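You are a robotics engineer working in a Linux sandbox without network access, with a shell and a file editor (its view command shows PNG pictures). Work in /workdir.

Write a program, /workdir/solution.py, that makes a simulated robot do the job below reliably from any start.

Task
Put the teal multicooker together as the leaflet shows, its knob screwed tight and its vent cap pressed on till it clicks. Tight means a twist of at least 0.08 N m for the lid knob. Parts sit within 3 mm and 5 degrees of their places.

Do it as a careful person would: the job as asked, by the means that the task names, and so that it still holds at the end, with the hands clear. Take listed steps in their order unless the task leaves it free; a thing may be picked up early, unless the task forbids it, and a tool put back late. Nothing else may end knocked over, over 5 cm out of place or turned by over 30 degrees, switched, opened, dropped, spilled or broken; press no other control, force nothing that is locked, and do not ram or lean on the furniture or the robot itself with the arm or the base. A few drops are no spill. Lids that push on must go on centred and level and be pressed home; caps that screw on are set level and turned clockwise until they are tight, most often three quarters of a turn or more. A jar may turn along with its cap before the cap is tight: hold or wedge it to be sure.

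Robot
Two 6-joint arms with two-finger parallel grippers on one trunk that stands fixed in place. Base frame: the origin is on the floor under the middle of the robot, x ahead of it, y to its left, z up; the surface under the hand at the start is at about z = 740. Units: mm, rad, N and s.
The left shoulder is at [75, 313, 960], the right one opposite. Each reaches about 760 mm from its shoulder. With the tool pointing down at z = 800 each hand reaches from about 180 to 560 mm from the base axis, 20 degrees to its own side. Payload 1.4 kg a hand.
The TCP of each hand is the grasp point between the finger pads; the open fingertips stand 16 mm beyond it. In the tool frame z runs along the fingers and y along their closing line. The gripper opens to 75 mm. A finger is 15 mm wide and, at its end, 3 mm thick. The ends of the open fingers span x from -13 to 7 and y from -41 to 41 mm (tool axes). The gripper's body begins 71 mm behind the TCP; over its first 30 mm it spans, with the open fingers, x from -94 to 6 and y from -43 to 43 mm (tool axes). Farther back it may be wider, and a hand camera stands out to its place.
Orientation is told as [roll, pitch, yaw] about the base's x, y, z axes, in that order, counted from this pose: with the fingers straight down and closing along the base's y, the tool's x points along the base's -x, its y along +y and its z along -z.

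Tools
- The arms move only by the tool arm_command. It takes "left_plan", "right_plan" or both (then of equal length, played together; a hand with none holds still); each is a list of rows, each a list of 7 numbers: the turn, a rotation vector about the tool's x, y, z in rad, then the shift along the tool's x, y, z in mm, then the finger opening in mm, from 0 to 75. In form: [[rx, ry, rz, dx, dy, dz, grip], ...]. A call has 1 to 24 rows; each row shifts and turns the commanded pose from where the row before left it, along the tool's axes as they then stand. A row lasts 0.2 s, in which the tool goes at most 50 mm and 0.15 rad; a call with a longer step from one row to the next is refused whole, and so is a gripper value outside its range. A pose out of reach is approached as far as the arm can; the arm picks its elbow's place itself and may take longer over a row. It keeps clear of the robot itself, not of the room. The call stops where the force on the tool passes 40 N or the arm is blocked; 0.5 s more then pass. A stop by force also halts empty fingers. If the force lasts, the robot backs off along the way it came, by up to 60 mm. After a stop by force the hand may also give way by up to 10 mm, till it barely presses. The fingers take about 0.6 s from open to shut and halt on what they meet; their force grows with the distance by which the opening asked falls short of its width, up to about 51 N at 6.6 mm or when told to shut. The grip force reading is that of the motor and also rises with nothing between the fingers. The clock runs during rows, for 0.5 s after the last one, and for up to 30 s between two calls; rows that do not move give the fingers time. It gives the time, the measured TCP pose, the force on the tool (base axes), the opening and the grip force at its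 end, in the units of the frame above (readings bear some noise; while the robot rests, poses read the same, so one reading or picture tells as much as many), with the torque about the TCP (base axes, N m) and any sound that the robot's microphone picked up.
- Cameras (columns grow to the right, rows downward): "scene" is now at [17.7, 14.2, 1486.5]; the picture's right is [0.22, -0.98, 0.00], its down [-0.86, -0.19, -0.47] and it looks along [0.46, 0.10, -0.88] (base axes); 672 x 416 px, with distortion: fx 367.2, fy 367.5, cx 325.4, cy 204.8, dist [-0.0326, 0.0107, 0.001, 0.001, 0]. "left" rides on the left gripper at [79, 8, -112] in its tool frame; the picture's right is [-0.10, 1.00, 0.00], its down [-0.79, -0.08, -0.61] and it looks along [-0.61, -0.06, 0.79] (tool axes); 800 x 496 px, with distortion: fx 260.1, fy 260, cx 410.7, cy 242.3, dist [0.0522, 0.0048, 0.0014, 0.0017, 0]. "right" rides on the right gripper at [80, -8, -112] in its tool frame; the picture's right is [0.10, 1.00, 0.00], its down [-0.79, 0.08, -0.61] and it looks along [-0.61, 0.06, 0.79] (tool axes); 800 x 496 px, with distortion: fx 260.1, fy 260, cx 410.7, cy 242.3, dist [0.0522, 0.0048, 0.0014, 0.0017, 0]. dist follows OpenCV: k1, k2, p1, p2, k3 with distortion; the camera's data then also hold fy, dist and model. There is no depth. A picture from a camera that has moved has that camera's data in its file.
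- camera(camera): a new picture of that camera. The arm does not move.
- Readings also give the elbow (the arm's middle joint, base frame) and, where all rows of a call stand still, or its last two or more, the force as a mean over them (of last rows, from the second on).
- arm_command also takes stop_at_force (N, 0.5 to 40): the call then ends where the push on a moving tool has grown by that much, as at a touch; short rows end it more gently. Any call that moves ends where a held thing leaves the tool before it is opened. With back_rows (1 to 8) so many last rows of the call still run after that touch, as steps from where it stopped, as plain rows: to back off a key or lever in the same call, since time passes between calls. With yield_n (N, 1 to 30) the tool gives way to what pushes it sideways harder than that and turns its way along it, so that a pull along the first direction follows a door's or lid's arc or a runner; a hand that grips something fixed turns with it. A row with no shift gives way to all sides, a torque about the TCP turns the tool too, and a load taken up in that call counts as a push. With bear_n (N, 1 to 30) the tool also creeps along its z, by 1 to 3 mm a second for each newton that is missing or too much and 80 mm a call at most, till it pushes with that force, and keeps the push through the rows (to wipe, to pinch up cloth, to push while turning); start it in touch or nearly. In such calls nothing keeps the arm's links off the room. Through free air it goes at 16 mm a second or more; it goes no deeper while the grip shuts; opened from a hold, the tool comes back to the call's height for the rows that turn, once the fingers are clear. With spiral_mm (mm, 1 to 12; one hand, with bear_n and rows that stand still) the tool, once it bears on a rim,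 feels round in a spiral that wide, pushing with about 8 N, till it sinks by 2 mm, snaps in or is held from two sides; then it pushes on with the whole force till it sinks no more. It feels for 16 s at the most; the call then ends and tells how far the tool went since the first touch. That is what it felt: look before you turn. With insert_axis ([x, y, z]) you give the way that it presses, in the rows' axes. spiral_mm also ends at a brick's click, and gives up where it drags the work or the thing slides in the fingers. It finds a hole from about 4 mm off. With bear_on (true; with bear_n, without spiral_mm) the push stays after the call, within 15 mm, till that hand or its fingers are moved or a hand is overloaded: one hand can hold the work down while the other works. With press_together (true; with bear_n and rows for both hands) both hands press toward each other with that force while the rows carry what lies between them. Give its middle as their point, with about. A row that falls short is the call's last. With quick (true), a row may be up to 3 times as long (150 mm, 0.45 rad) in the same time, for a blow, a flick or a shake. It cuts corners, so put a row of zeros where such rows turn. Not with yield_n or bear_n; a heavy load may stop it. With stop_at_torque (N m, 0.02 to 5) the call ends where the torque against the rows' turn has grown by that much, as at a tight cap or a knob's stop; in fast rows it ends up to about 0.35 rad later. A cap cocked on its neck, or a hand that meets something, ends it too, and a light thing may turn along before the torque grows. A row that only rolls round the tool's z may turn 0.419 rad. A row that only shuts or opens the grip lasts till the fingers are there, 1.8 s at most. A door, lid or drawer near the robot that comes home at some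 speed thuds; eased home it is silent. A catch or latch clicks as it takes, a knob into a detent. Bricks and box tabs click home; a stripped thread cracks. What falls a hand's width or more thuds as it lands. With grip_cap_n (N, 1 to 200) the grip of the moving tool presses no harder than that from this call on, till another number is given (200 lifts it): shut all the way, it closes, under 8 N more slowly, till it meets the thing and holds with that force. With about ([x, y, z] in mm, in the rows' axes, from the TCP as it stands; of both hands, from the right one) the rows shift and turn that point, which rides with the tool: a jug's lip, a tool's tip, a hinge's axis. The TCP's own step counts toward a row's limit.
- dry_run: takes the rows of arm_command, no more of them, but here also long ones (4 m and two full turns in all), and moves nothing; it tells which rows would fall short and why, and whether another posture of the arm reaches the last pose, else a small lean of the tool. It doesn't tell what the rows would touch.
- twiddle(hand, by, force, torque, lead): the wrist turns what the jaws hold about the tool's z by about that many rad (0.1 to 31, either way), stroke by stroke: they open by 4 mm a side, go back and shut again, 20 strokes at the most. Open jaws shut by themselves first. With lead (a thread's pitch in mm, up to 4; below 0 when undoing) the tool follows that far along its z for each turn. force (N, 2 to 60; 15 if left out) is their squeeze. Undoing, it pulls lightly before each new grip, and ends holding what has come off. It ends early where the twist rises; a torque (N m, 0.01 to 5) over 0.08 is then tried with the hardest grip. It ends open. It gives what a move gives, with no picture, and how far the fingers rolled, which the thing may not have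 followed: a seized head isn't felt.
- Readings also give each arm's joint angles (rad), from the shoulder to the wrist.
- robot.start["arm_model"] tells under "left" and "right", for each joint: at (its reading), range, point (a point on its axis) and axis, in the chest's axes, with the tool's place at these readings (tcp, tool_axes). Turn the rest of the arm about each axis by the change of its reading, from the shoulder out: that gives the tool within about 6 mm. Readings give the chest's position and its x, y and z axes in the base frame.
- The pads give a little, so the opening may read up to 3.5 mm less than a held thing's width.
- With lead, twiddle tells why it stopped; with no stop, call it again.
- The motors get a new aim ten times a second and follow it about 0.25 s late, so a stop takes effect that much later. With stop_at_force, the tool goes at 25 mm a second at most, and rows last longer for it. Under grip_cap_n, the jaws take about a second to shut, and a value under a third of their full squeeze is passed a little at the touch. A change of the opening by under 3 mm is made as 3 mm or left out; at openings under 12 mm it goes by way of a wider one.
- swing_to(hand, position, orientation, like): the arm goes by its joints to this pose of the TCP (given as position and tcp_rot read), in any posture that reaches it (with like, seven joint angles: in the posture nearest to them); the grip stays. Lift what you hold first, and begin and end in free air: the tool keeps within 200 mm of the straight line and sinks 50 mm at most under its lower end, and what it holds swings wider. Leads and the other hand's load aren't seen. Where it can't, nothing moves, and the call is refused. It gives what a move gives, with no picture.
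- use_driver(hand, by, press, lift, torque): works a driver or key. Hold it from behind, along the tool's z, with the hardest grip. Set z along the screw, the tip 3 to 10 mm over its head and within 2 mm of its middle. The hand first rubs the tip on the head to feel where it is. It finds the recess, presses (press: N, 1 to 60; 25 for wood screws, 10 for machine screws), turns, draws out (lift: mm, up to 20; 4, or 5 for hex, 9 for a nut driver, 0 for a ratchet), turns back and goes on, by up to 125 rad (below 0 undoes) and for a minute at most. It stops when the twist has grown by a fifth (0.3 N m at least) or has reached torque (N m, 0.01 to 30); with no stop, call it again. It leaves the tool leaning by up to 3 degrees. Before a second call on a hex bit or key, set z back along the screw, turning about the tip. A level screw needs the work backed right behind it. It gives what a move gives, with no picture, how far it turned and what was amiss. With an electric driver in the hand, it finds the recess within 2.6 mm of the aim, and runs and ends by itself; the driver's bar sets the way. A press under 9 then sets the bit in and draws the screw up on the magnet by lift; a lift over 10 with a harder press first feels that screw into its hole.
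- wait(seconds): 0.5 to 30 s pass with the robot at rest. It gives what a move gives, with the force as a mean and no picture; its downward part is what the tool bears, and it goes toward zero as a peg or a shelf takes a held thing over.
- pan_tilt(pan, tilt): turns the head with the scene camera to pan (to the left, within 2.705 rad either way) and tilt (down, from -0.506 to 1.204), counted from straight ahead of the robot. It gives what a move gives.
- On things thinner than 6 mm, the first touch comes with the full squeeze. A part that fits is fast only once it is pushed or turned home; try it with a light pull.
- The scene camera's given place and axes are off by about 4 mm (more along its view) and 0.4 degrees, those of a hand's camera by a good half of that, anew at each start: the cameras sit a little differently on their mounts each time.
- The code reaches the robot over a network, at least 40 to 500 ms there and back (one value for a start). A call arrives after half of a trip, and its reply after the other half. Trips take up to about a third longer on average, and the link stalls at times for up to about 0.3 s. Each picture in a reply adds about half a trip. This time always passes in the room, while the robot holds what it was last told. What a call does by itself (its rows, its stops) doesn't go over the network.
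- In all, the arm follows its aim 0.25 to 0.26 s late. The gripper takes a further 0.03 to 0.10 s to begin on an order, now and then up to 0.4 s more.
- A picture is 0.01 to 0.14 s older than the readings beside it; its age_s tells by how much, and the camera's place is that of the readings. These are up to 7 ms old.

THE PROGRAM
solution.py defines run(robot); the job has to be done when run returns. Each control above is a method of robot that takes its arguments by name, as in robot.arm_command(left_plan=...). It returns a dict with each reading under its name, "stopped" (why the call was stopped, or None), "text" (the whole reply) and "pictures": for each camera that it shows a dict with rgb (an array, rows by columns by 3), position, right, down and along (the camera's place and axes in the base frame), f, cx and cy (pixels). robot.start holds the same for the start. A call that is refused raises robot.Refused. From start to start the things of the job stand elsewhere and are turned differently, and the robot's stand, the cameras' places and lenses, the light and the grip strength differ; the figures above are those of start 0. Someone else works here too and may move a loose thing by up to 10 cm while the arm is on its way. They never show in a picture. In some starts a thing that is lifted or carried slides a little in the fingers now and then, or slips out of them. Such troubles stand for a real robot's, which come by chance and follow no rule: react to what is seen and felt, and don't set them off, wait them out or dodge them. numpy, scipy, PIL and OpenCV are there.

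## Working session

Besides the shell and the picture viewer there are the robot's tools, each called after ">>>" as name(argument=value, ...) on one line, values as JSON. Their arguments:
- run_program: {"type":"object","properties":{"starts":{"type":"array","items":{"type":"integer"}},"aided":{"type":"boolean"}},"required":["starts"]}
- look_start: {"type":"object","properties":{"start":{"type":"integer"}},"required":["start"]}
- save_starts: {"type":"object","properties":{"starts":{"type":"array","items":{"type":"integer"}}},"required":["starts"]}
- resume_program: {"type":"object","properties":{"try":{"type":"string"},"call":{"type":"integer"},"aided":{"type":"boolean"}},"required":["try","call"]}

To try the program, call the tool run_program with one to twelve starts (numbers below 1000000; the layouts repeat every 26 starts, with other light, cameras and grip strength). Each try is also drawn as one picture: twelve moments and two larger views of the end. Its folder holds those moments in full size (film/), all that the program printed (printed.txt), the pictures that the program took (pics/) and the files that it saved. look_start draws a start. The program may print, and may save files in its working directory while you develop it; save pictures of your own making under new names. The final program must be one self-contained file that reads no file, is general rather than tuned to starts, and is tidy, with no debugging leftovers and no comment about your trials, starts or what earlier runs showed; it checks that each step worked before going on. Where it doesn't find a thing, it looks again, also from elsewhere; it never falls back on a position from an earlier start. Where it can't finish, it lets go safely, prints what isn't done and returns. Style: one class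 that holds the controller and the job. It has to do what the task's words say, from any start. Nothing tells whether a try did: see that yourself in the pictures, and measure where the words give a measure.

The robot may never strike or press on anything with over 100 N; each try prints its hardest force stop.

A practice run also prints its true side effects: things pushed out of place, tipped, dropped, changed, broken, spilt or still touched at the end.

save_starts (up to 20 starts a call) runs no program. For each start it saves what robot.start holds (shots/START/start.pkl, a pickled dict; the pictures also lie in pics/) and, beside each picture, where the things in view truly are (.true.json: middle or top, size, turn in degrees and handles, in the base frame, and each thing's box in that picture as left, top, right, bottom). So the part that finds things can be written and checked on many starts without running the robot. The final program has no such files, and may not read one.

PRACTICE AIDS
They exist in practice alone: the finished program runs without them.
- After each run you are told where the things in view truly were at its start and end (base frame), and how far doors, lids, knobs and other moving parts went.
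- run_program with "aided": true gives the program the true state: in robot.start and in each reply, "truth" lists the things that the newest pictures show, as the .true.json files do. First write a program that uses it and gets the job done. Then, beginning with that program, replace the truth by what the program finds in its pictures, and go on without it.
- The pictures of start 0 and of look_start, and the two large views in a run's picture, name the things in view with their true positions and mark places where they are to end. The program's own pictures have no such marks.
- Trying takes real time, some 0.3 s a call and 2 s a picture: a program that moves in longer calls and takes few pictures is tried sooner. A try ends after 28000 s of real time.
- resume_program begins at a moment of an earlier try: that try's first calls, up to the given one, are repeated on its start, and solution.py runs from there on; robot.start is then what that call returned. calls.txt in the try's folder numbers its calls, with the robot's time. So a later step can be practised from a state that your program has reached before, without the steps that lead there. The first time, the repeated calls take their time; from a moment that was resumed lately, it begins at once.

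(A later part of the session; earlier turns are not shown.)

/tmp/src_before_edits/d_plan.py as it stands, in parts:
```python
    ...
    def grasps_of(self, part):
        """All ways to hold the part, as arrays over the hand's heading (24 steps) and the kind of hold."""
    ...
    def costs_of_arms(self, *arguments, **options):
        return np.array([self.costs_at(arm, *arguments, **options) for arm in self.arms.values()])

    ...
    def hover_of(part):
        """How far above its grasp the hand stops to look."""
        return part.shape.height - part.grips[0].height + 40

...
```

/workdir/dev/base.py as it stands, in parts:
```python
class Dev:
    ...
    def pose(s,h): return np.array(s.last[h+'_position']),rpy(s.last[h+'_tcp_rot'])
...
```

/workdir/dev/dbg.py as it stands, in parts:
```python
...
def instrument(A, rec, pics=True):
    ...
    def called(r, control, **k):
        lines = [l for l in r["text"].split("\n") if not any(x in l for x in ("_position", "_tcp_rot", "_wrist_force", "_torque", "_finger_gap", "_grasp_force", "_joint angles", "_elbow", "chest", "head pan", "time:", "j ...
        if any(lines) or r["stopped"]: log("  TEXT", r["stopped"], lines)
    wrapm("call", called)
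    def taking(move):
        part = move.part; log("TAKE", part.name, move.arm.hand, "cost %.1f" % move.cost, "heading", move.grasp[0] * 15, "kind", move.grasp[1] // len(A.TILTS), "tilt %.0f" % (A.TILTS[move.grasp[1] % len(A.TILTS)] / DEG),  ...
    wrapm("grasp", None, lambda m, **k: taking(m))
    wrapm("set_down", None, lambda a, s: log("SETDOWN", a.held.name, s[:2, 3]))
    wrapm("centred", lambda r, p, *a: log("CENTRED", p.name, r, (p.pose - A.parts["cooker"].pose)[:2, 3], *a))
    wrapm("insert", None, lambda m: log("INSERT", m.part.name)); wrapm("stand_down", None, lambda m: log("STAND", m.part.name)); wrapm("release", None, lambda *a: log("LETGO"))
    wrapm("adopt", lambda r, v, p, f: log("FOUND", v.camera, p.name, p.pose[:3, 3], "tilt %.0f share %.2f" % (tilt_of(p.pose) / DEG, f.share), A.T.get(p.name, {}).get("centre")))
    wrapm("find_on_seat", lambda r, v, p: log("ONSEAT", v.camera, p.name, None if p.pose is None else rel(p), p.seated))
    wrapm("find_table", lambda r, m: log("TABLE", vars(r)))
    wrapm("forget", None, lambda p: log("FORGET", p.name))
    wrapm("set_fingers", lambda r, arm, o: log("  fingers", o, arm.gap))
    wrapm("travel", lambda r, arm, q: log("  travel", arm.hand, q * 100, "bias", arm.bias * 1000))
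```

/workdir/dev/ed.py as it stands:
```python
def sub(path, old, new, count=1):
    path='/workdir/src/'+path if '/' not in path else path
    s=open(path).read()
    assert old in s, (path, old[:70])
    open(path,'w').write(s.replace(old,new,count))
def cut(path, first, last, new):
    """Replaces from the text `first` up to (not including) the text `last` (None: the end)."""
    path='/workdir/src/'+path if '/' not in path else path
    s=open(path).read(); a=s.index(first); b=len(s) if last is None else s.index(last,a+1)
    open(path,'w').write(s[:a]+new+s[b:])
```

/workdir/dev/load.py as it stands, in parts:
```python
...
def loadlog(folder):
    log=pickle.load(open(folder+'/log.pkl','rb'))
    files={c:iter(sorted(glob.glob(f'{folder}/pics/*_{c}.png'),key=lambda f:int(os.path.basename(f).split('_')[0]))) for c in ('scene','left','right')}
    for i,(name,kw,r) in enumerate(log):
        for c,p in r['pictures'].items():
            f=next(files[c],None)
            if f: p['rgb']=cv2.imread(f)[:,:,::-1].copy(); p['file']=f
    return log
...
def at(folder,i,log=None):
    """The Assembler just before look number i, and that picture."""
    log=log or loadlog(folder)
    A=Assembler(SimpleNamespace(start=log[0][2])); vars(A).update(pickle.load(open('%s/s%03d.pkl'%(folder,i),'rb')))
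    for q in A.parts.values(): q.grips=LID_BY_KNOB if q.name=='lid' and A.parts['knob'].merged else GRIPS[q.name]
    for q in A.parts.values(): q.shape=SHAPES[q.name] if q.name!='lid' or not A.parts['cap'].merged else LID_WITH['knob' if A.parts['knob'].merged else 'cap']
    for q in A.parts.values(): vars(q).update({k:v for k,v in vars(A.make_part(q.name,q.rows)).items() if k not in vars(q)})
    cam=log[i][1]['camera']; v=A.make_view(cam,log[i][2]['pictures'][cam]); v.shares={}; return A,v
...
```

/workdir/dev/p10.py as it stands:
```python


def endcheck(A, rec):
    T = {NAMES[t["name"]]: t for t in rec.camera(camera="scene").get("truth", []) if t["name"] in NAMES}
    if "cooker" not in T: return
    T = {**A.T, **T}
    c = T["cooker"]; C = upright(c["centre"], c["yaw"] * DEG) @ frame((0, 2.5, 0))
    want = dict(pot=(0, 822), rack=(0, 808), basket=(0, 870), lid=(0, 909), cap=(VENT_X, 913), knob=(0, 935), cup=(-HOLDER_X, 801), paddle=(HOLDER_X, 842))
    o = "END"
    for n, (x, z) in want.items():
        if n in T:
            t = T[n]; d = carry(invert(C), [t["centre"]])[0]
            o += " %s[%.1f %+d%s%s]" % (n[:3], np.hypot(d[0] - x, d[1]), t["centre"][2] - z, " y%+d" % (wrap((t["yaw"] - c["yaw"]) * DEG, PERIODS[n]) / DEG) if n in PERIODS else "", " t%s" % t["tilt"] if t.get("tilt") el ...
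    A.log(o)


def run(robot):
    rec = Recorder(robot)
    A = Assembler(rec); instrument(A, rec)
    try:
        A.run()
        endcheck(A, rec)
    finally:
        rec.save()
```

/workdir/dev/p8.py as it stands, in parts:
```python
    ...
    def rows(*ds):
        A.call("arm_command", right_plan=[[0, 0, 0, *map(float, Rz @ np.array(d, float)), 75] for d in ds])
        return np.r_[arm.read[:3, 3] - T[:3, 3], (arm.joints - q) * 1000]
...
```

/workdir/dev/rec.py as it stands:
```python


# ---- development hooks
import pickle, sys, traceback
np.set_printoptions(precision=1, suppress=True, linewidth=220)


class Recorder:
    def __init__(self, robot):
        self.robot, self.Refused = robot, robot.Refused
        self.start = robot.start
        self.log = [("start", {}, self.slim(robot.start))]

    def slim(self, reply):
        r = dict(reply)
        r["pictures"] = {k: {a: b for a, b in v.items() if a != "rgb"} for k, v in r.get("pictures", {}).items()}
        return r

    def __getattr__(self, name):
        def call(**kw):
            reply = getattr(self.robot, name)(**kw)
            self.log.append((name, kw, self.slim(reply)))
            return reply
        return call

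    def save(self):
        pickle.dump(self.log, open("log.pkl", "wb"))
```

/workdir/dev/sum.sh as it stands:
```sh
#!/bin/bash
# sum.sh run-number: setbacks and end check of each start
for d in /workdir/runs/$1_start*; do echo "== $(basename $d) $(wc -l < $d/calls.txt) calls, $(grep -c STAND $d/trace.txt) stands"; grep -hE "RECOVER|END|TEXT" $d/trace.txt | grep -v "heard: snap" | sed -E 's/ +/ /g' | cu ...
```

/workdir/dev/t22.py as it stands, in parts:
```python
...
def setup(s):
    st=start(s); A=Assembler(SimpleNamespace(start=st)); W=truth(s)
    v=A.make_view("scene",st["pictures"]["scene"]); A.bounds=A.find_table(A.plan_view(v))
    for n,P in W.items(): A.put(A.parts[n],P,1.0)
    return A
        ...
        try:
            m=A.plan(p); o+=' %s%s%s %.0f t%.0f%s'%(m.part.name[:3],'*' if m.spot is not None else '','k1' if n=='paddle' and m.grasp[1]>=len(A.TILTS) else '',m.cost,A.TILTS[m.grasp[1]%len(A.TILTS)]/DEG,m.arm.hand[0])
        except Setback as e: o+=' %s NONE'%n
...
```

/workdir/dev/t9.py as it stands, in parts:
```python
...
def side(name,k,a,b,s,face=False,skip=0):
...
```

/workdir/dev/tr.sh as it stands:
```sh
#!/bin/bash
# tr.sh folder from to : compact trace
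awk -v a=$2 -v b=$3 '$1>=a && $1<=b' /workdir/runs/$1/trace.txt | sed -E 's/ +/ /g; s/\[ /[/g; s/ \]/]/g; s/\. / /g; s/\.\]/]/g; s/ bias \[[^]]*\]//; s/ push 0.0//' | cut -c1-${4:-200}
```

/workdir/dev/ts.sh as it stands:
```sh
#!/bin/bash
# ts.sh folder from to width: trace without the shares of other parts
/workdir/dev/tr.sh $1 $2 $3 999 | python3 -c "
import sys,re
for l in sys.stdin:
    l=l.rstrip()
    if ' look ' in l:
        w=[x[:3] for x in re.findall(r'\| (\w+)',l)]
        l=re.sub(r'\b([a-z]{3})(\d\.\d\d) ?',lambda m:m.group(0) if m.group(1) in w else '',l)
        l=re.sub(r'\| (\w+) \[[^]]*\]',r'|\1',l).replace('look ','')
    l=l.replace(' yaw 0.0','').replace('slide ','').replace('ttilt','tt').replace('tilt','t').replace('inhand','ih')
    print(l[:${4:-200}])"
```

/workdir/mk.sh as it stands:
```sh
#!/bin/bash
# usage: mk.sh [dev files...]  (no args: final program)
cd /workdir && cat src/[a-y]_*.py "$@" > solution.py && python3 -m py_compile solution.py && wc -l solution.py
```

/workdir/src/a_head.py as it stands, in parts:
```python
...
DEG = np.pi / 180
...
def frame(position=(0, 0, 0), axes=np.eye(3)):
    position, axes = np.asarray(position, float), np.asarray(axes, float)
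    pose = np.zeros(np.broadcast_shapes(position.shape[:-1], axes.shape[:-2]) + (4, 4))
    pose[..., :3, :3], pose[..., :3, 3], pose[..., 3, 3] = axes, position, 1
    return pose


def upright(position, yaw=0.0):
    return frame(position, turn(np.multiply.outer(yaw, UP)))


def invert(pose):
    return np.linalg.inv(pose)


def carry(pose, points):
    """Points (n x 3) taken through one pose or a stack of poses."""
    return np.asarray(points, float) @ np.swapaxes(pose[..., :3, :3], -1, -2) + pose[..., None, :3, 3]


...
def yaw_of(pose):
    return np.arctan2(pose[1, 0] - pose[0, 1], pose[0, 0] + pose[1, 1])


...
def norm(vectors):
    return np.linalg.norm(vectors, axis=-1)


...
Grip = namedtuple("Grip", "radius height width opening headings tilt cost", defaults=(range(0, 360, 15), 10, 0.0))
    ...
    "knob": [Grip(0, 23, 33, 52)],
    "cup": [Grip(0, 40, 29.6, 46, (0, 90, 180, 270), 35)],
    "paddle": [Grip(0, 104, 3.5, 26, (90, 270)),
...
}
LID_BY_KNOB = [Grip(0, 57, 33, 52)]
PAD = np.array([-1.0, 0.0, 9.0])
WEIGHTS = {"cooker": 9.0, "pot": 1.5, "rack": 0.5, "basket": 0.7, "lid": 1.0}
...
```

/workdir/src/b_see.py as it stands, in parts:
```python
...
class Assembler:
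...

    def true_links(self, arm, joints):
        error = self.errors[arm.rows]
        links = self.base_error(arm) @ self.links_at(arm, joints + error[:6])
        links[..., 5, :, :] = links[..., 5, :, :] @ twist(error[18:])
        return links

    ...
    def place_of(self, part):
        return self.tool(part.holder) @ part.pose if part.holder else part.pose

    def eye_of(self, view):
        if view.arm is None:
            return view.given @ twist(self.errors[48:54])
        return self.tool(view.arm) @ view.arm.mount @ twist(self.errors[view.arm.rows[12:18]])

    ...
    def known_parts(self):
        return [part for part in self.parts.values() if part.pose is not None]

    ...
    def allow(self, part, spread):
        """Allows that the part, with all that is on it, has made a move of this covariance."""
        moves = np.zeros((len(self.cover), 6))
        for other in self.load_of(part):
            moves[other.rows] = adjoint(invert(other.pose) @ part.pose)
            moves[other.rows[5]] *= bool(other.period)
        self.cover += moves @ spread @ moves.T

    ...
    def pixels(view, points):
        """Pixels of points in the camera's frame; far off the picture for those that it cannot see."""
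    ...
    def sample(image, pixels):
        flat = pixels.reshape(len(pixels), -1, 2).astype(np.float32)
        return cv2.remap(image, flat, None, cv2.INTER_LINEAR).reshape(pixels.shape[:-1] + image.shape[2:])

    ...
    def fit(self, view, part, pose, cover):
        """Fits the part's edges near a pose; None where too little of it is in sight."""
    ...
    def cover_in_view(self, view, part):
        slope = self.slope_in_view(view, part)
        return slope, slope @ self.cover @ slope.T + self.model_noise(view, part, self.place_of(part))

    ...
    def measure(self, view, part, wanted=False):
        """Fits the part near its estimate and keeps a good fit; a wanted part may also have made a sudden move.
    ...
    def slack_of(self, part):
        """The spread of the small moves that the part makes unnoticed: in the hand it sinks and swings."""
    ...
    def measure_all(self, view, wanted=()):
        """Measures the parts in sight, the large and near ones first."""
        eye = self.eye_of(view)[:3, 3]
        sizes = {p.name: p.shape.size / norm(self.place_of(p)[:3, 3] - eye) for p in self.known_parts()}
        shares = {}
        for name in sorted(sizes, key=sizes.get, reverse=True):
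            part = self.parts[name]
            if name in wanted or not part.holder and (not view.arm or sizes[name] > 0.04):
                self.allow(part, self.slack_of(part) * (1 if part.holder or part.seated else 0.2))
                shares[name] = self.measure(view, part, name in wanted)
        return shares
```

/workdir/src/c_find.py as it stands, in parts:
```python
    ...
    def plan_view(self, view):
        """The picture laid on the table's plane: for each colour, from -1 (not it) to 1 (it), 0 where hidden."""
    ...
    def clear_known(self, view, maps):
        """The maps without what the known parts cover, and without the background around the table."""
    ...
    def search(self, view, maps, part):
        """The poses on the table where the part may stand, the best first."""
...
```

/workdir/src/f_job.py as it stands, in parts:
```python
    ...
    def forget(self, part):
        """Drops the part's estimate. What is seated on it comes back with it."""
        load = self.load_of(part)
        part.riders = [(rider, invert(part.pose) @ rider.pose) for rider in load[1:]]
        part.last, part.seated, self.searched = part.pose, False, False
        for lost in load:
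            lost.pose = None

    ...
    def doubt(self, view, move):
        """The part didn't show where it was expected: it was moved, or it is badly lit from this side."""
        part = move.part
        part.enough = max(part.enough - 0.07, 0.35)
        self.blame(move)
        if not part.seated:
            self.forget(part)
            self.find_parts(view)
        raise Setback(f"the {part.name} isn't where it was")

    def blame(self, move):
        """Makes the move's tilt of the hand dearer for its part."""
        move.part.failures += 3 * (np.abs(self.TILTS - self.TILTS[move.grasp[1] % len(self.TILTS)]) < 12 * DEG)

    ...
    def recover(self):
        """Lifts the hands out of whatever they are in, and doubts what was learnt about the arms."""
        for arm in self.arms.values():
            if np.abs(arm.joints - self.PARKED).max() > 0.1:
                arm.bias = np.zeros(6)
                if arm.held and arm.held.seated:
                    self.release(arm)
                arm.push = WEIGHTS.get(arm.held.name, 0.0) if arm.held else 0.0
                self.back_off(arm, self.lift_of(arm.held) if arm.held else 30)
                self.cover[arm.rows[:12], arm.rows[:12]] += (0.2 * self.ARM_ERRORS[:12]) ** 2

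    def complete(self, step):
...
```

```bash
cd /workdir; cat > /tmp/e3.py <<'EOF'
exec(open('/workdir/dev/ed.py').read())
cut('a_head.py','    "cup": [Grip(','}\nLID_BY_KNOB','''    "cup": [Grip(0, 40, 29.6, 46, (0, 90, 180, 270), 35), Grip(0, 45, 29.6, 46, (0, 90, 180, 270), 35, 2.0)],
    "paddle": [Grip(0, 104, 3.5, 26, (90, 270)), Grip(0, 116, 3.5, 26, (90, 270), cost=2.0),
               Grip(0, 112, 3.5, 44, (60, 75, 105, 120, 240, 255, 285, 300), cost=12.0)],
''')
EOF
python3 /tmp/e3.py; sed -i "s/m.grasp\[1\]>=len(A.TILTS) else/m.grasp[1]>=2*len(A.TILTS) else/" dev/t22.py; (python3 dev/t22.py 1 10 15 > /tmp/a.txt 2>&1 & python3 dev/t22.py 6 16 20 > /tmp/b.txt 2>&1; wait); sort -n /tmp/a.txt /tmp/b.txt | cut -c1-230;  ./mk.sh dev/rec.py dev/dbg.py dev/p10.py
```

```text
 1 front 307 cooker [500 150]    4 -> [412 130]  -45 cost 45.6 pot 5 t8l rac 6 t32r bas 5 t24l lid 5 t32r cap 10 t51r (36N) kno 5 t40r cup 6 t40l paddle NONE
 6 front 212 cooker [398  51]  -58 -> stay         -58 cost 38.4 pot 5 t8l rac 4 t24r bas 4 t16l lid 4 t24r cap 5 t24r (33N) kno 4 t24r cup 5 t40l padk1 21 t60r
10 front 262 cooker [571 118]  -85 -> [428  50]   15 cost 67.5 pot 5 t16l rac 5 t32r bas 4 t16l lid 5 t24r cap 6 t32r (28N) kno 4 t32r cup 16 t46l pad 10 t24l
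15 front 215 cooker [364  83]   29 -> stay          29 cost 30.2 pot 5 t8l rac 4 t24r bas 4 t16l lid 8 t-16r cap 6 t32r (40N) kno 5 t32r cup 14 t-8l pad 4 t24l
16 front 207 cooker [410  88]    2 -> [330  40] -120 cost 42.2 pot 5 t8l rac 4 t24r bas 4 t8l lid 4 t16r cap 4 t16r (41N) kno 4 t24r cup 8 t40l padk1 20 t40l
20 front 215 cooker [459 127] -165 -> [330 140] -165 cost 33.2 pot 5 t8l rac 4 t24r bas 4 t16l lid 4 t24l cap 5 t24r (56N) kno 4 t32r cup 11 t-8l pad 4 t8l
1959 solution.py
```

```bash
cd /workdir; grep -E "TAKE paddle|FOUND.*paddle|TABLE" runs/020_start1/trace.txt | cut -c1-200; python3 - <<'EOF'
exec(open('/workdir/dev/t22.py').read().split("if __name__")[0])
for s in (1,6,10,16):
    A=setup(s); p=A.parts['paddle']; print(s,vars(A.bounds),p.pose[:3,3],yaw_of(p.pose)/DEG, {n:q.pose[:2,3].round() for n,q in A.parts.items() if q.pose is not None})
    for n in ('pot','rack','basket','lid','cap','knob','cup'): A.parts[n].pose=None
    c=A.costs_of_arms(p,p.pose,A.hover_of(p),[])+A.grasps_of(p).costs
    print(np.sort(c.ravel())[:5], np.unravel_index(c.argmin(),c.shape))
EOF
```

```text
  4 FOUND scene paddle [444.6 545.  740. ] tilt 0 share 0.63 [443.0, 542.0, 807.0]
499 TAKE paddle left cost 3.6 heading 270 kind 0 tilt 24 spot None yaw 0 t 100
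504 TAKE paddle left cost 8.4 heading 90 kind 0 tilt 16 spot None yaw 180 t 102
1 {'front': np.float64(307.5), 'right': np.float64(-547.5), 'left': np.float64(520.0)} [443. 542. 740.] 55.0 {'cooker': array([500., 150.]), 'pot': array([425., 359.]), 'rack': array([ 635., -114.]), 'basket': array([619., 361.]), 'lid': array([ 461., -156.]), 'cap': array([680.,   1.]), 'knob': array([ 514., -349.]), 'cup': array([375., 493.]), 'paddle': array([443., 542.])}
[inf inf inf inf inf] (np.int64(0), np.int64(0), np.int64(0))
6 {'front': np.float64(212.5), 'right': np.float64(-520.0), 'left': np.float64(522.5)} [613.  99. 740.] 126.0 {'cooker': array([398.,  51.]), 'pot': array([310., 351.]), 'rack': array([ 538., -189.]), 'basket': array([557., 305.]), 'lid': array([ 410., -375.]), 'cap': array([ 432., -159.]), 'knob': array([ 591., -329.]), 'cup': array([428., 472.]), 'paddle': array([613.,  99.])}
[ 7.1  8.3  8.6  9.2 10.8] (np.int64(1), np.int64(18), np.int64(11))
10 {'front': np.float64(262.5), 'right': np.float64(-432.5), 'left': np.float64(617.5)} [419. 526. 740.] -137.0 {'cooker': array([571., 118.]), 'pot': array([366., 197.]), 'rack': array([ 594., -102.]), 'basket': array([531., 399.]), 'lid': array([ 386., -114.]), 'cap': array([ 516., -199.]), 'knob': array([ 479., -252.]), 'cup': array([680., 502.]), 'paddle': array([419., 526.])}
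[2.6 2.7 2.8 3.  3.2] (np.int64(0), np.int64(6), np.int64(4))
16 {'front': np.float64(207.5), 'right': np.float64(-480.0), 'left': np.float64(560.0)} [589. 477. 740.] -148.0 {'cooker': array([410.,  88.]), 'pot': array([303., 286.]), 'rack': array([ 547., -178.]), 'basket': array([497., 325.]), 'lid': array([ 379., -166.]), 'cap': array([511., -77.]), 'knob': array([ 407., -288.]), 'cup': array([519., 461.]), 'paddle': array([589., 477.])}
[17.9 18.9 20.  21.8  inf] (np.int64(0), np.int64(8), np.int64(32))
```

>>> run_program(starts=[11,12], aided=true)

```text
start 11: the program ran to its end; ended at 878 s after 517 calls; force stops 0; side effects: none; picture: runs/023_start11/film.png
truly, at the start (base frame, mm): mini multicooker middle [413.0, 140.0, 792.0], turned -153.0 degrees; inner pot middle [348.0, 365.0, 782.0], turned -81.0 degrees; steam rack middle [558.0, -87.0, 765.0], turned -82.0 degrees; steamer basket middle [538.0, 365.0, 763.0], turned -83.0 degrees; steel lid middle [300.0, -151.0, 763.0], turned -161.0 degrees; drip cup middle [597.0, 194.0, 766.0], turned 25.0 degrees; rice paddle middle [469.0, 482.0, 807.0], turned -148.0 degrees; vent cap middle [523.0, -233.0, 749.0], turned -154.0 degrees; lid knob middle [447.0, -51.0, 755.0], turned 1.0 degrees; rice cooker plug middle [524.0, 770.0, 963.0], turned 90.0 degrees
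truly, at the end (base frame, mm): mini multicooker middle [366.0, 134.0, 792.0], turned -60.0 degrees; inner pot middle [370.0, 136.0, 822.0], turned -126.0 degrees; steamer basket middle [368.0, 136.0, 870.0], turned -110.0 degrees; steel lid middle [368.0, 135.0, 909.0], turned -60.0 degrees; drip cup middle [318.0, 225.0, 801.0], turned 30.0 degrees; rice paddle middle [421.0, 45.0, 842.0], turned -60.0 degrees; vent cap middle [389.0, 97.0, 913.0], turned -95.0 degrees; lid knob middle [368.0, 135.0, 935.0], turned -15.0 degrees
Setback: the rack isn't where it was.
Setback: the rack isn't where it was.
The multicooker is together.

start 12: the program ran to its end; ended at 832 s after 509 calls; force stops 0; side effects: none; picture: runs/023_start12/film.png
truly, at the start (base frame, mm): mini multicooker middle [465.0, 29.0, 792.0], turned -174.0 degrees; inner pot middle [374.0, 329.0, 782.0], turned -106.0 degrees; steam rack middle [582.0, -163.0, 765.0], turned -93.0 degrees; steamer basket middle [595.0, 373.0, 763.0], turned 96.0 degrees; steel lid middle [399.0, -275.0, 763.0], turned -65.0 degrees; drip cup middle [414.0, 493.0, 766.0], turned -76.0 degrees; rice paddle middle [570.0, 201.0, 807.0], turned 10.0 degrees; vent cap middle [523.0, -265.0, 749.0], turned -171.0 degrees; lid knob middle [491.0, -411.0, 755.0], turned 75.0 degrees
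truly, at the end (base frame, mm): mini multicooker middle [369.0, -31.0, 792.0], turned -90.0 degrees; inner pot middle [372.0, -31.0, 822.0], turned -148.0 degrees; steamer basket middle [372.0, -32.0, 870.0], turned 7.0 degrees; steel lid middle [373.0, -31.0, 909.0], turned -90.0 degrees; drip cup middle [372.0, 73.0, 801.0], turned -180.0 degrees; rice paddle middle [372.0, -135.0, 842.0], turned 89.0 degrees; vent cap middle [373.0, -74.0, 913.0], turned -123.0 degrees; lid knob middle [373.0, -31.0, 935.0], turned 136.0 degrees
Setback: the rack isn't where it was.
The multicooker is together.
```

```bash
cd /workdir; dev/sum.sh 023; for s in 11 12; do grep -E "TAKE rack|CENTRED|FOUND.*rack|FORGET|ONSEAT" runs/023_start$s/trace.txt | cut -c1-150; done; n=$(grep -m1 "TAKE rack" runs/023_start11/trace.txt | awk '{print $1}'); dev/ts.sh runs/023_start11 $n $((n+40)) 170 | grep -v "miss" | head -40
```

```text
== 023_start11 517 calls, 1 stands
 64 RECOVER Setback: the rack isn't where it was.
 69 RECOVER Setback: the rack isn't where it was.
517 END pot[2.0 +0] rac[1.8 +1] bas[0.8 +0] lid[0.3 +0 y+0] cap[1.2 +0] kno[0.3 +0] cup[1.9 +0 y+0] pad[0.9 +0 y+0]
== 023_start12 509 calls, 1 stands
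 73 RECOVER Setback: the rack isn't where it was.
509 END pot[0.5 +0] rac[2.7 +1] bas[1.1 +0] lid[1.5 +0 y+0] cap[1.5 +0] kno[1.5 +0] cup[0.5 +0 y+0] pad[0.5 +0 y+0]
  4 FOUND scene rack [566.6 -85.3 740. ] tilt 0 share 0.98 [558.0, -87.0, 765.0]
 62 TAKE rack right cost 4.8 heading 30 kind 0 tilt 32 spot None yaw 90 t 78
 64 FORGET rack
 64 ONSEAT right rack None False
 67 FOUND scene rack [562.3 -83.3 740. ] tilt 0 share 0.97 [558.0, -87.0, 765.0]
 67 TAKE rack right cost 9.2 heading 15 kind 0 tilt 32 spot None yaw 90 t 81
 69 FORGET rack
 69 ONSEAT right rack None False
 72 FOUND scene rack [562.1 -83.4 740. ] tilt 0 share 0.98 [558.0, -87.0, 765.0]
 72 TAKE rack left cost 11.1 heading 345 kind 1 tilt 46 spot None yaw 45 t 84
106 CENTRED rack True [ 0.6 -0.5]
410 CENTRED lid False [ 2.7 -0.2] 27.216371327849497
425 CENTRED lid True [-0.6  1.2] 0.05263737991073345
498 CENTRED lid False [-0.1  2.4] 0.49085652491721155
516 CENTRED lid True [ 0.  -0.5] 0.5125294267413262
  4 FOUND scene rack [ 592.3 -160.5  740. ] tilt 0 share 0.95 [582.0, -163.0, 765.0]
 71 TAKE rack right cost 4.1 heading 15 kind 0 tilt 24 spot None yaw 120 t 69
 73 FORGET rack
 73 FOUND right rack [ 606.8 -100.9  740. ] tilt 0 share 0.96 [600.0, -105.0, 765.0]
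 76 FORGET rack
 76 FOUND scene rack [615.1 -72.8 740. ] tilt 0 share 0.98 [610.0, -76.0, 765.0]
 76 TAKE rack right cost 7.3 heading 30 kind 0 tilt 40 spot None yaw 105 t 71
111 CENTRED rack True [-0.2 -0.7]
426 CENTRED lid False [ 1.1 -0.8] 27.459604854249196
439 CENTRED lid True [1.2 0.1] 0.15948144403204864
508 CENTRED lid True [2.  0.1] 0.18120168561397065awk: fatal: cannot open file `/workdir/runs/runs/023_start11/trace.txt' for reading: No such file or directory
```

```bash
cd /workdir; dev/ts.sh 023_start11 60 82 200 | grep -v "miss" | head -30; cat dev/show.py; python3 - <<'EOF'
import cv2,numpy as np
a=[cv2.resize(cv2.imread(f'/workdir/runs/023_start11/o{i:03d}.jpg'),None,fx=0.5,fy=0.5,interpolation=cv2.INTER_AREA) for i in (64,69)]
cv2.imwrite('/workdir/v.png',np.hstack(a))
EOF
```

```text
 61 scene 
 62 scene 
 62 TAKE rack right cost 4.8 heading 30 kind 0 t 32 spot None yaw 90 t 78
 63 travel right [39 80.8 132.1 45.8 164.8 -11.3]
 64 right rac0.34 |rack ERR [3.7 2.8 4] tt 0
 64 FORGET rack
 64 ONSEAT right rack None False
 64 RECOVER Setback: the rack isn't where it was.
 67 scene 
 67 FOUND scene rack [562.3 -83.3 740] t 0 share 0.97 [558.0, -87.0, 765.0]
 67 TAKE rack right cost 9.2 heading 15 kind 0 t 32 spot None yaw 90 t 81
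 68 travel right [41.3 81.8 127 48.9 155.5 23.3]
 69 right rac0.40 |rack ERR [4.3 3.7 4] tt 0
 69 FORGET rack
 69 ONSEAT right rack None False
 69 RECOVER Setback: the rack isn't where it was.
 72 scene 
 72 FOUND scene rack [562.1 -83.4 740] t 0 share 0.98 [558.0, -87.0, 765.0]
 72 TAKE rack left cost 11.1 heading 345 kind 1 t 46 spot None yaw 45 t 84
 73 travel left [73 101.8 99 37 128 32.6]
 74 left rac0.96 |rack ERR [3.4 2.8 4] tt 0
 77 left rac0.97 |rack ERR [3.4 2.7 4] tt 0
 79 left rac0.91 |rack ERR [3.5 2.7 4] tt 0
 81 fingers 0 14.8
 82 left rac0.91 |rack ih [27.4 -0.2 36.1] [-0 0.1 -0] ERR [4 1.8 3.8] tt 0
"""show.py run part zoom look... : status overlays, before (the filter's prior) and after each look"""
exec(open('/workdir/dev/load.py').read())
f='/workdir/runs/'+sys.argv[1]; log=loadlog(f); ims=[]; name=sys.argv[2]; s=int(sys.argv[3])
for i in map(int,sys.argv[4:]):
    A,v=at(f,i,log); p=A.parts[name]; P0=A.place_of(p)
    sh=A.measure_all(v,[name]); print(i,'share',sh[name] and round(sh[name],2),'change',twist_of(invert(P0)@A.place_of(p))*[1,1,1,57,57,57])
    ims.append(cv2.resize(status(A,v,p,None,s),None,fx=.6,fy=.6,interpolation=cv2.INTER_AREA))
sheet(ims,min(3,len(ims)))
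```

View /workdir/v.png

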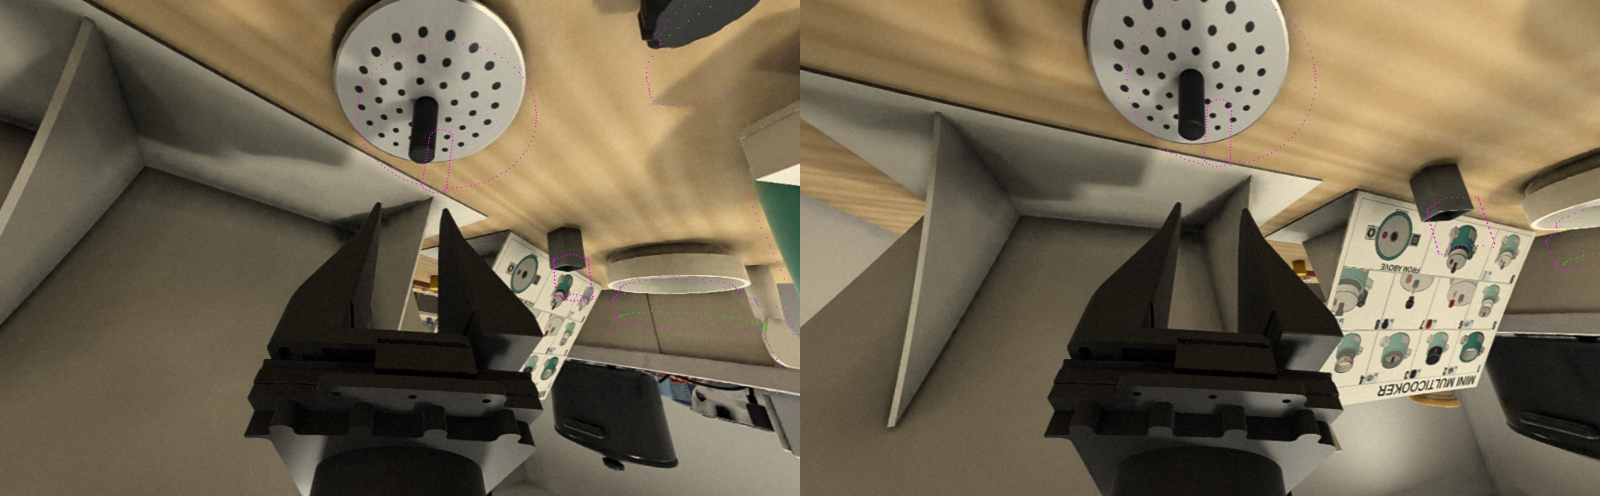

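```bash
cd /workdir; cat > /tmp/q.py <<'EOF'
exec(open('/workdir/dev/load.py').read())
f='/workdir/runs/023_start11'; log=loadlog(f)
for i in (64,69):
    A,v=at(f,i,log); p=A.parts['rack']
    sl,cov=A.cover_in_view(v,p); print('sig',np.sqrt(np.diag(cov))*[1,1,1,57,57,57], 'err',A.errors[24:48]*np.r_[[57]*6,1,1,1,57,57,57,1,1,1,57,57,57,1,1,1,57,57,57])
    for k in (1,1,1,2,2,4,4):
        ft=A.fit(v,p,p.pose,cov*k); print(k,round(ft.share,2),ft.change*[1,1,1,57,57,57],'chi %.0f'%(ft.change@np.linalg.solve(cov,ft.change)))
fs=sorted(glob.glob(f+'/s*.pkl')); A,v=at(f,int(fs[-1][-7:-4]),log) if 0 else at(f,516,log)
for a in (0,24): print(A.errors[a:a+24]*np.r_[[57]*6,1,1,1,57,57,57,1,1,1,57,57,57,1,1,1,57,57,57])
print(A.ARM_ERRORS*np.r_[[57]*6,1,1,1,57,57,57,1,1,1,57,57,57,1,1,1,57,57,57])
EOF
python3 /tmp/q.py; grep -c "look right" runs/023_start11/trace.txt;  grep  "look right" runs/023_start11/trace.txt | head -5 | cut -c1-150
```

```text
sig [9.7 8.5 7.4 2.1 2.5 2.7] err [ 0.   0.   0.  -0.  -0.   0.  -0.  -0.  -0.  -0.   0.   0.  -0.4  1.2  1.2 -0.1 -0.  -0.   0.   0.   0.   0.   0.   0. ]
1 0.93 [-6.   1.6 -1.6  1.2  2.  -1.3] chi 1
1 0.93 [-6.   1.6 -1.6  1.2  2.  -1.3] chi 1
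1 0.93 [-6.   1.6 -1.6  1.2  2.  -1.3] chi 1
2 0.93 [-6.1  1.6 -1.5  1.1  2.1 -1.3] chi 1
2 0.93 [-6.   1.6 -1.6  1.2  2.  -1.3] chi 1
4 0.93 [-6.1  1.6 -1.5  1.1  2.1 -1.3] chi 1
4 0.93 [-6.   1.6 -1.5  1.1  2.1 -1.3] chi 1
sig [5.3 6.9 4.3 1.1 0.8 0.8] err [-0.1  0.3  0.1  0.  -3.1 -6.  -5.8  4.3 -3.7 -0.1  0.1 -0.  -0.4  1.   1.2 -0.1 -0.  -0.1  0.  -0.   0.   0.  -0.  -0. ]
1 0.47 [-11.8 -22.3  -2.8  -2.4   1.3  -0.3] chi 23
1 0.34 [ -6.3 -20.2   2.5  -1.4   0.8  -0.2] chi 11
1 0.4 [ -5.5 -21.9  -8.7  -4.5   0.6  -0.2] chi 55
2 0.93 [ -5.4 -22.   -8.9  -4.6   0.3  -0.2] chi 59
2 0.93 [ -5.4 -22.   -8.9  -4.6   0.3  -0.2] chi 59
4 0.95 [ -5.3 -22.   -9.   -4.6   0.2  -0.2] chi 61
4 0.95 [ -5.3 -22.   -9.   -4.6   0.2  -0.2] chi 61
[-0.1  1.  -0.4  1.1 -0.2  1.2  3.5  4.7 -0.7  0.2 -0.8  0.   1.5  0.3 -2.5  0.1 -0.1  0.1 -0.   0.4  0.1 -0.   0.  -0. ]
[ 0.1  0.   0.1 -1.1  0.1 -3.6 -3.   4.8  2.7 -0.5  0.   0.1 -0.3  0.9  1.  -0.1 -0.  -0.1  0.2 -0.   0.  -0.1 -0.   0. ]
[ 0.4  0.5  0.5  2.9  2.   2.9 15.  15.   6.   0.3  0.3  0.3  2.5  2.5  3.   0.2  0.2  0.2  0.6  0.6  0.6  0.2  0.2  0.2]
11
 64 look right coo0.89 rac0.34 bas0.23 kno0.13 pad0.32 cup0.32  | rack [561.7 -84.2 740. ]  ERR [3.7 2.8 4. ] ttilt 0
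 69 look right rac0.40 bas0.33 cup0.48  | rack [562.3 -83.3 740. ]  ERR [4.3 3.7 4. ] ttilt 0
185 look right cap0.90  | cap [ 524.9 -231.2  740. ]  ERR [ 1.9  1.8 -0.1] ttilt 0
187 look right cap0.98  | cap [ 525.2 -230.6  740. ]  ERR [ 2.2  2.4 -0.1] ttilt 0
190 look right cap0.91  | cap [ 525.4 -230.   740. ]  ERR [ 2.4  3.  -0.1] ttilt 0
```

```bash
cd /workdir; cat > /tmp/e4.py <<'EOF'
exec(open('/workdir/dev/ed.py').read())
cut('b_see.py','''        """Measures the parts in sight, the large and near ones first."""''',None,'''        """Measures the wanted parts and those that are well in sight, the large and near ones first."""
        back, shares = invert(self.eye_of(view)), {}
        middles = {part.name: carry(back @ self.place_of(part), [part.shape.middle]) for part in self.known_parts()}
        sizes = {name: self.parts[name].shape.size / norm(middle[0]) for name, middle in middles.items()}
        for name in sorted(sizes, key=sizes.get, reverse=True):
            part, in_sight = self.parts[name], self.sample(view.open, self.pixels(view, middles[name]))[0] > 0.9
            if name in wanted or not part.holder and (not view.arm or in_sight and sizes[name] > 0.04):
                self.allow(part, self.slack_of(part) * (1 if part.holder or part.seated else 0.2))
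                shares[name] = self.measure(view, part, name in wanted)
        return shares
''')
sub('b_see.py','''    def true_links(self''','''    def doubt_arm(self, arm, share):
        """Takes back some of what was learnt about the arm: so much of its first uncertainty is added."""
        self.cover[arm.rows[:12], arm.rows[:12]] += (share * self.ARM_ERRORS[:12]) ** 2

    def true_links(self''')
sub('f_job.py','''                self.cover[arm.rows[:12], arm.rows[:12]] += (0.2 * self.ARM_ERRORS[:12]) ** 2
''','''                self.doubt_arm(arm, 0.2)
''')
sub('f_job.py','''it was moved, or it is badly lit from this side."""''','''it was moved, it is badly lit, or the arm is misjudged."""''')
sub('f_job.py','''        self.blame(move)
        if not part.seated:
''','''        self.blame(move)
        self.doubt_arm(move.arm, 0.7)
        if not part.seated:
''')
EOF
python3 /tmp/e4.py; ./mk.sh dev/rec.py dev/dbg.py dev/p10.py; cat > /tmp/q.py <<'EOF'
exec(open('/workdir/dev/load.py').read())
f='/workdir/runs/023_start11'; log=loadlog(f)
A,v=at(f,64,log); print(A.measure_all(v,['rack']))
# why did the search in that view fail?
A,v=at(f,69,log); p=A.parts['rack']; A.forget(p); m=A.plan_view(v); fr=A.clear_known(v,m)
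for sc,pose in A.search(v,fr,p):
    cover = np.diag([5, 5, 0, 0, 0, 0]) ** 2 + A.MODEL_NOISE
    print(sc,pose[:3,3],A.fit(v,p,pose,cover).share)
EOF
python3 /tmp/q.py; dev/ts.sh 023_start12 84 112 200 | cut -c1-170
```

```text
1964 solution.py
{'rack': np.float64(0.9327979632164646), 'basket': np.float64(0.6714576290596977), 'cup': np.float64(0.9841715098727484)}
0.5877285599708557 [ 547.3 -106.5  740. ] 0.3801834425308049
 84 r miss [-0.3 -0 -0.7]
 85 fingers 0 14.8
 86 right rac0.89 |rack ih [16.9 0.4 30.5] [-0 0.3 0] ERR [5.9 4.7 4.1] tt 0
 87 r miss [-5 -2.1 -15.6] push 0.5
 88 r miss [0.4 0.3 -0.3] push 0.5
 89 right rac0.80 |rack ih [16.9 0.4 30.4] [-0 0.5 0.1] ERR [5.5 4.9 5] tt 0
 89 INSERT rack
 90 travel right [67.8 16.5 200.8 32.5 161.2 -18.5]
 91 right coo0.72 rac0.89 pot0.72 |rack off [1.4 -2.3 103.9] t 0.4 ih [17.1 0.4 30.3] [0 0.8 0.1] ERR [4.8 3.3 4.7] tt 1 |cooker ERR [3.1 3.4 2.4] tt 0 dyaw -0 |pot off [
 92 r miss [0.4 0.1 4.9] push 0.5 off [0.4 0.1 93.9] t 0.7
 93 r miss [-2.1 0.2 -0.2] push 0.5 off [-2.1 0.2 88.8] t 0.2
 94 right coo0.60 rac0.86 pot0.78 |rack off [-1.7 0.1 89.1] t 0.1 ih [17.1 0.4 30.3] [-0 0.7 0.1] ERR [3.7 3.8 5] tt 1 |cooker ERR [3 3.4 2.4] tt 0 dyaw -0 |pot off [-0.6
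 95 r miss [0 -1 0.4] push 0.5 off [0 -1 86.5] t 0.3
 96 r miss [0.9 1.3 1.1] push 0.5 off [0.9 1.3 85.1] t 0.4
 97 r miss [0.6 0.5 0] push 0.5 off [0.6 0.5 83.5] t 0.2
 98 r miss [-0 0.3 -0.3] push 0.5 off [-0 0.3 83.2] t 0.2
 99 r miss [0.7 -0.1 0.7] push 0.5 off [0.7 -0.1 74.7] t 0.0
100 r miss [-2.3 -1.2 -2.5] off [-2.3 -1.2 52.3] t 0.7
101 r miss [-0.8 -1.2 -0.5] off [-0.8 -1.2 34.3] t 0.7
102 r miss [-0.7 -0.1 -0.9] off [-0.7 -0.1 13.9] t 0.3
103 r miss [-0.2 -0.2 0.4] off [-0.2 -0.2 5.4] t 0.4
104 right coo0.58 |rack off [-0.5 0.2 5.5] t 0.4 ih [17.1 0.4 30.3] [0 0.7 0.1] ERR [3.8 3.9 4.4] tt 1 |cooker ERR [3.1 3.4 2.4] tt 0 dyaw -0 |pot off [-0.6 0.9 0.4] t 0.
105 r miss [-1.3 -0.3 -0.7] off [-1.3 -0.3 1.1] t 0.1
106 r miss [-0.6 -0.2 -0.7] off [-0.6 -0.2 1.1] t 0.1
106 LETGO
107 fingers 27.8 28.1
109 right coo0.69 pot0.83 |cooker ERR [3.1 3.4 2.4] tt 0 dyaw -0 |pot off [-1 -0.1 0.5] t 0.3 ERR [3.9 3.3 0.5] tt 0 |rack off [2.1 1.4 0.1] t 0.3 ERR [7.5 5.7 4.1] tt 0
111 scene 
111 CENTRED rack True [-0.2 -0.7]
112 scene 
112 TAKE basket left cost 4.5 heading 45 kind 1 t 16 spot None yaw 15 t 78
```

```bash
cd /workdir; python3 - <<'EOF'
exec(open('/workdir/dev/ed.py').read())
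sub('/workdir/dev/dbg.py','''log("CENTRED", p.name, r, (p.pose - A.parts["cooker"].pose)[:2, 3], *a))''','''log("CENTRED", p.name, r, (p.pose - A.parts["cooker"].pose)[:2, 3], "true", trueoff(p.name), trueoff("pot")))
    def trueoff(n):
        if n not in A.T or "cooker" not in A.T: return None
        c = A.T["cooker"]; C = upright(c["centre"], c["yaw"] * DEG) @ frame((0, 2.5, 0))
        return np.array(A.T[n]["centre"][:2]) - C[:2, 3]''')
EOF
./mk.sh dev/rec.py dev/dbg.py dev/p10.py; python3 - <<'EOF'
import pickle,numpy as np
log=pickle.load(open('/workdir/runs/023_start12/log.pkl','rb'))
for i in (104,109,111,112,130,140,160):
    for j in range(i,i+10):
        T={t['name']:t for t in log[j][2].get('truth',[])}
        if T: print(j,[(n[-6:],T[n]['centre'],T[n]['yaw']) for n in ('mini multicooker','inner pot','steam rack') if n in T]); break
EOF
```

```text
1968 solution.py
104 [('cooker', [369.0, -31.0, 792.0], -90.0), ('er pot', [371.0, -30.0, 822.0], -134.0), ('m rack', [370.0, -31.0, 814.0], -78.0)]
109 [('cooker', [369.0, -31.0, 792.0], -90.0), ('er pot', [370.0, -31.0, 822.0], -136.0), ('m rack', [369.0, -32.0, 809.0], -79.0)]
111 [('cooker', [369.0, -31.0, 792.0], -90.0), ('er pot', [370.0, -31.0, 822.0], -136.0), ('m rack', [369.0, -32.0, 809.0], -79.0)]
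112 [('cooker', [369.0, -31.0, 792.0], -90.0), ('er pot', [370.0, -31.0, 822.0], -136.0), ('m rack', [369.0, -32.0, 809.0], -79.0)]
130 [('cooker', [369.0, -31.0, 792.0], -90.0), ('er pot', [370.0, -31.0, 822.0], -136.0), ('m rack', [369.0, -32.0, 809.0], -79.0)]
140 [('cooker', [369.0, -31.0, 792.0], -90.0), ('er pot', [370.0, -31.0, 822.0], -136.0), ('m rack', [369.0, -32.0, 809.0], -79.0)]
160 [('cooker', [369.0, -31.0, 792.0], -90.0), ('er pot', [370.0, -31.0, 822.0], -136.0)]
```

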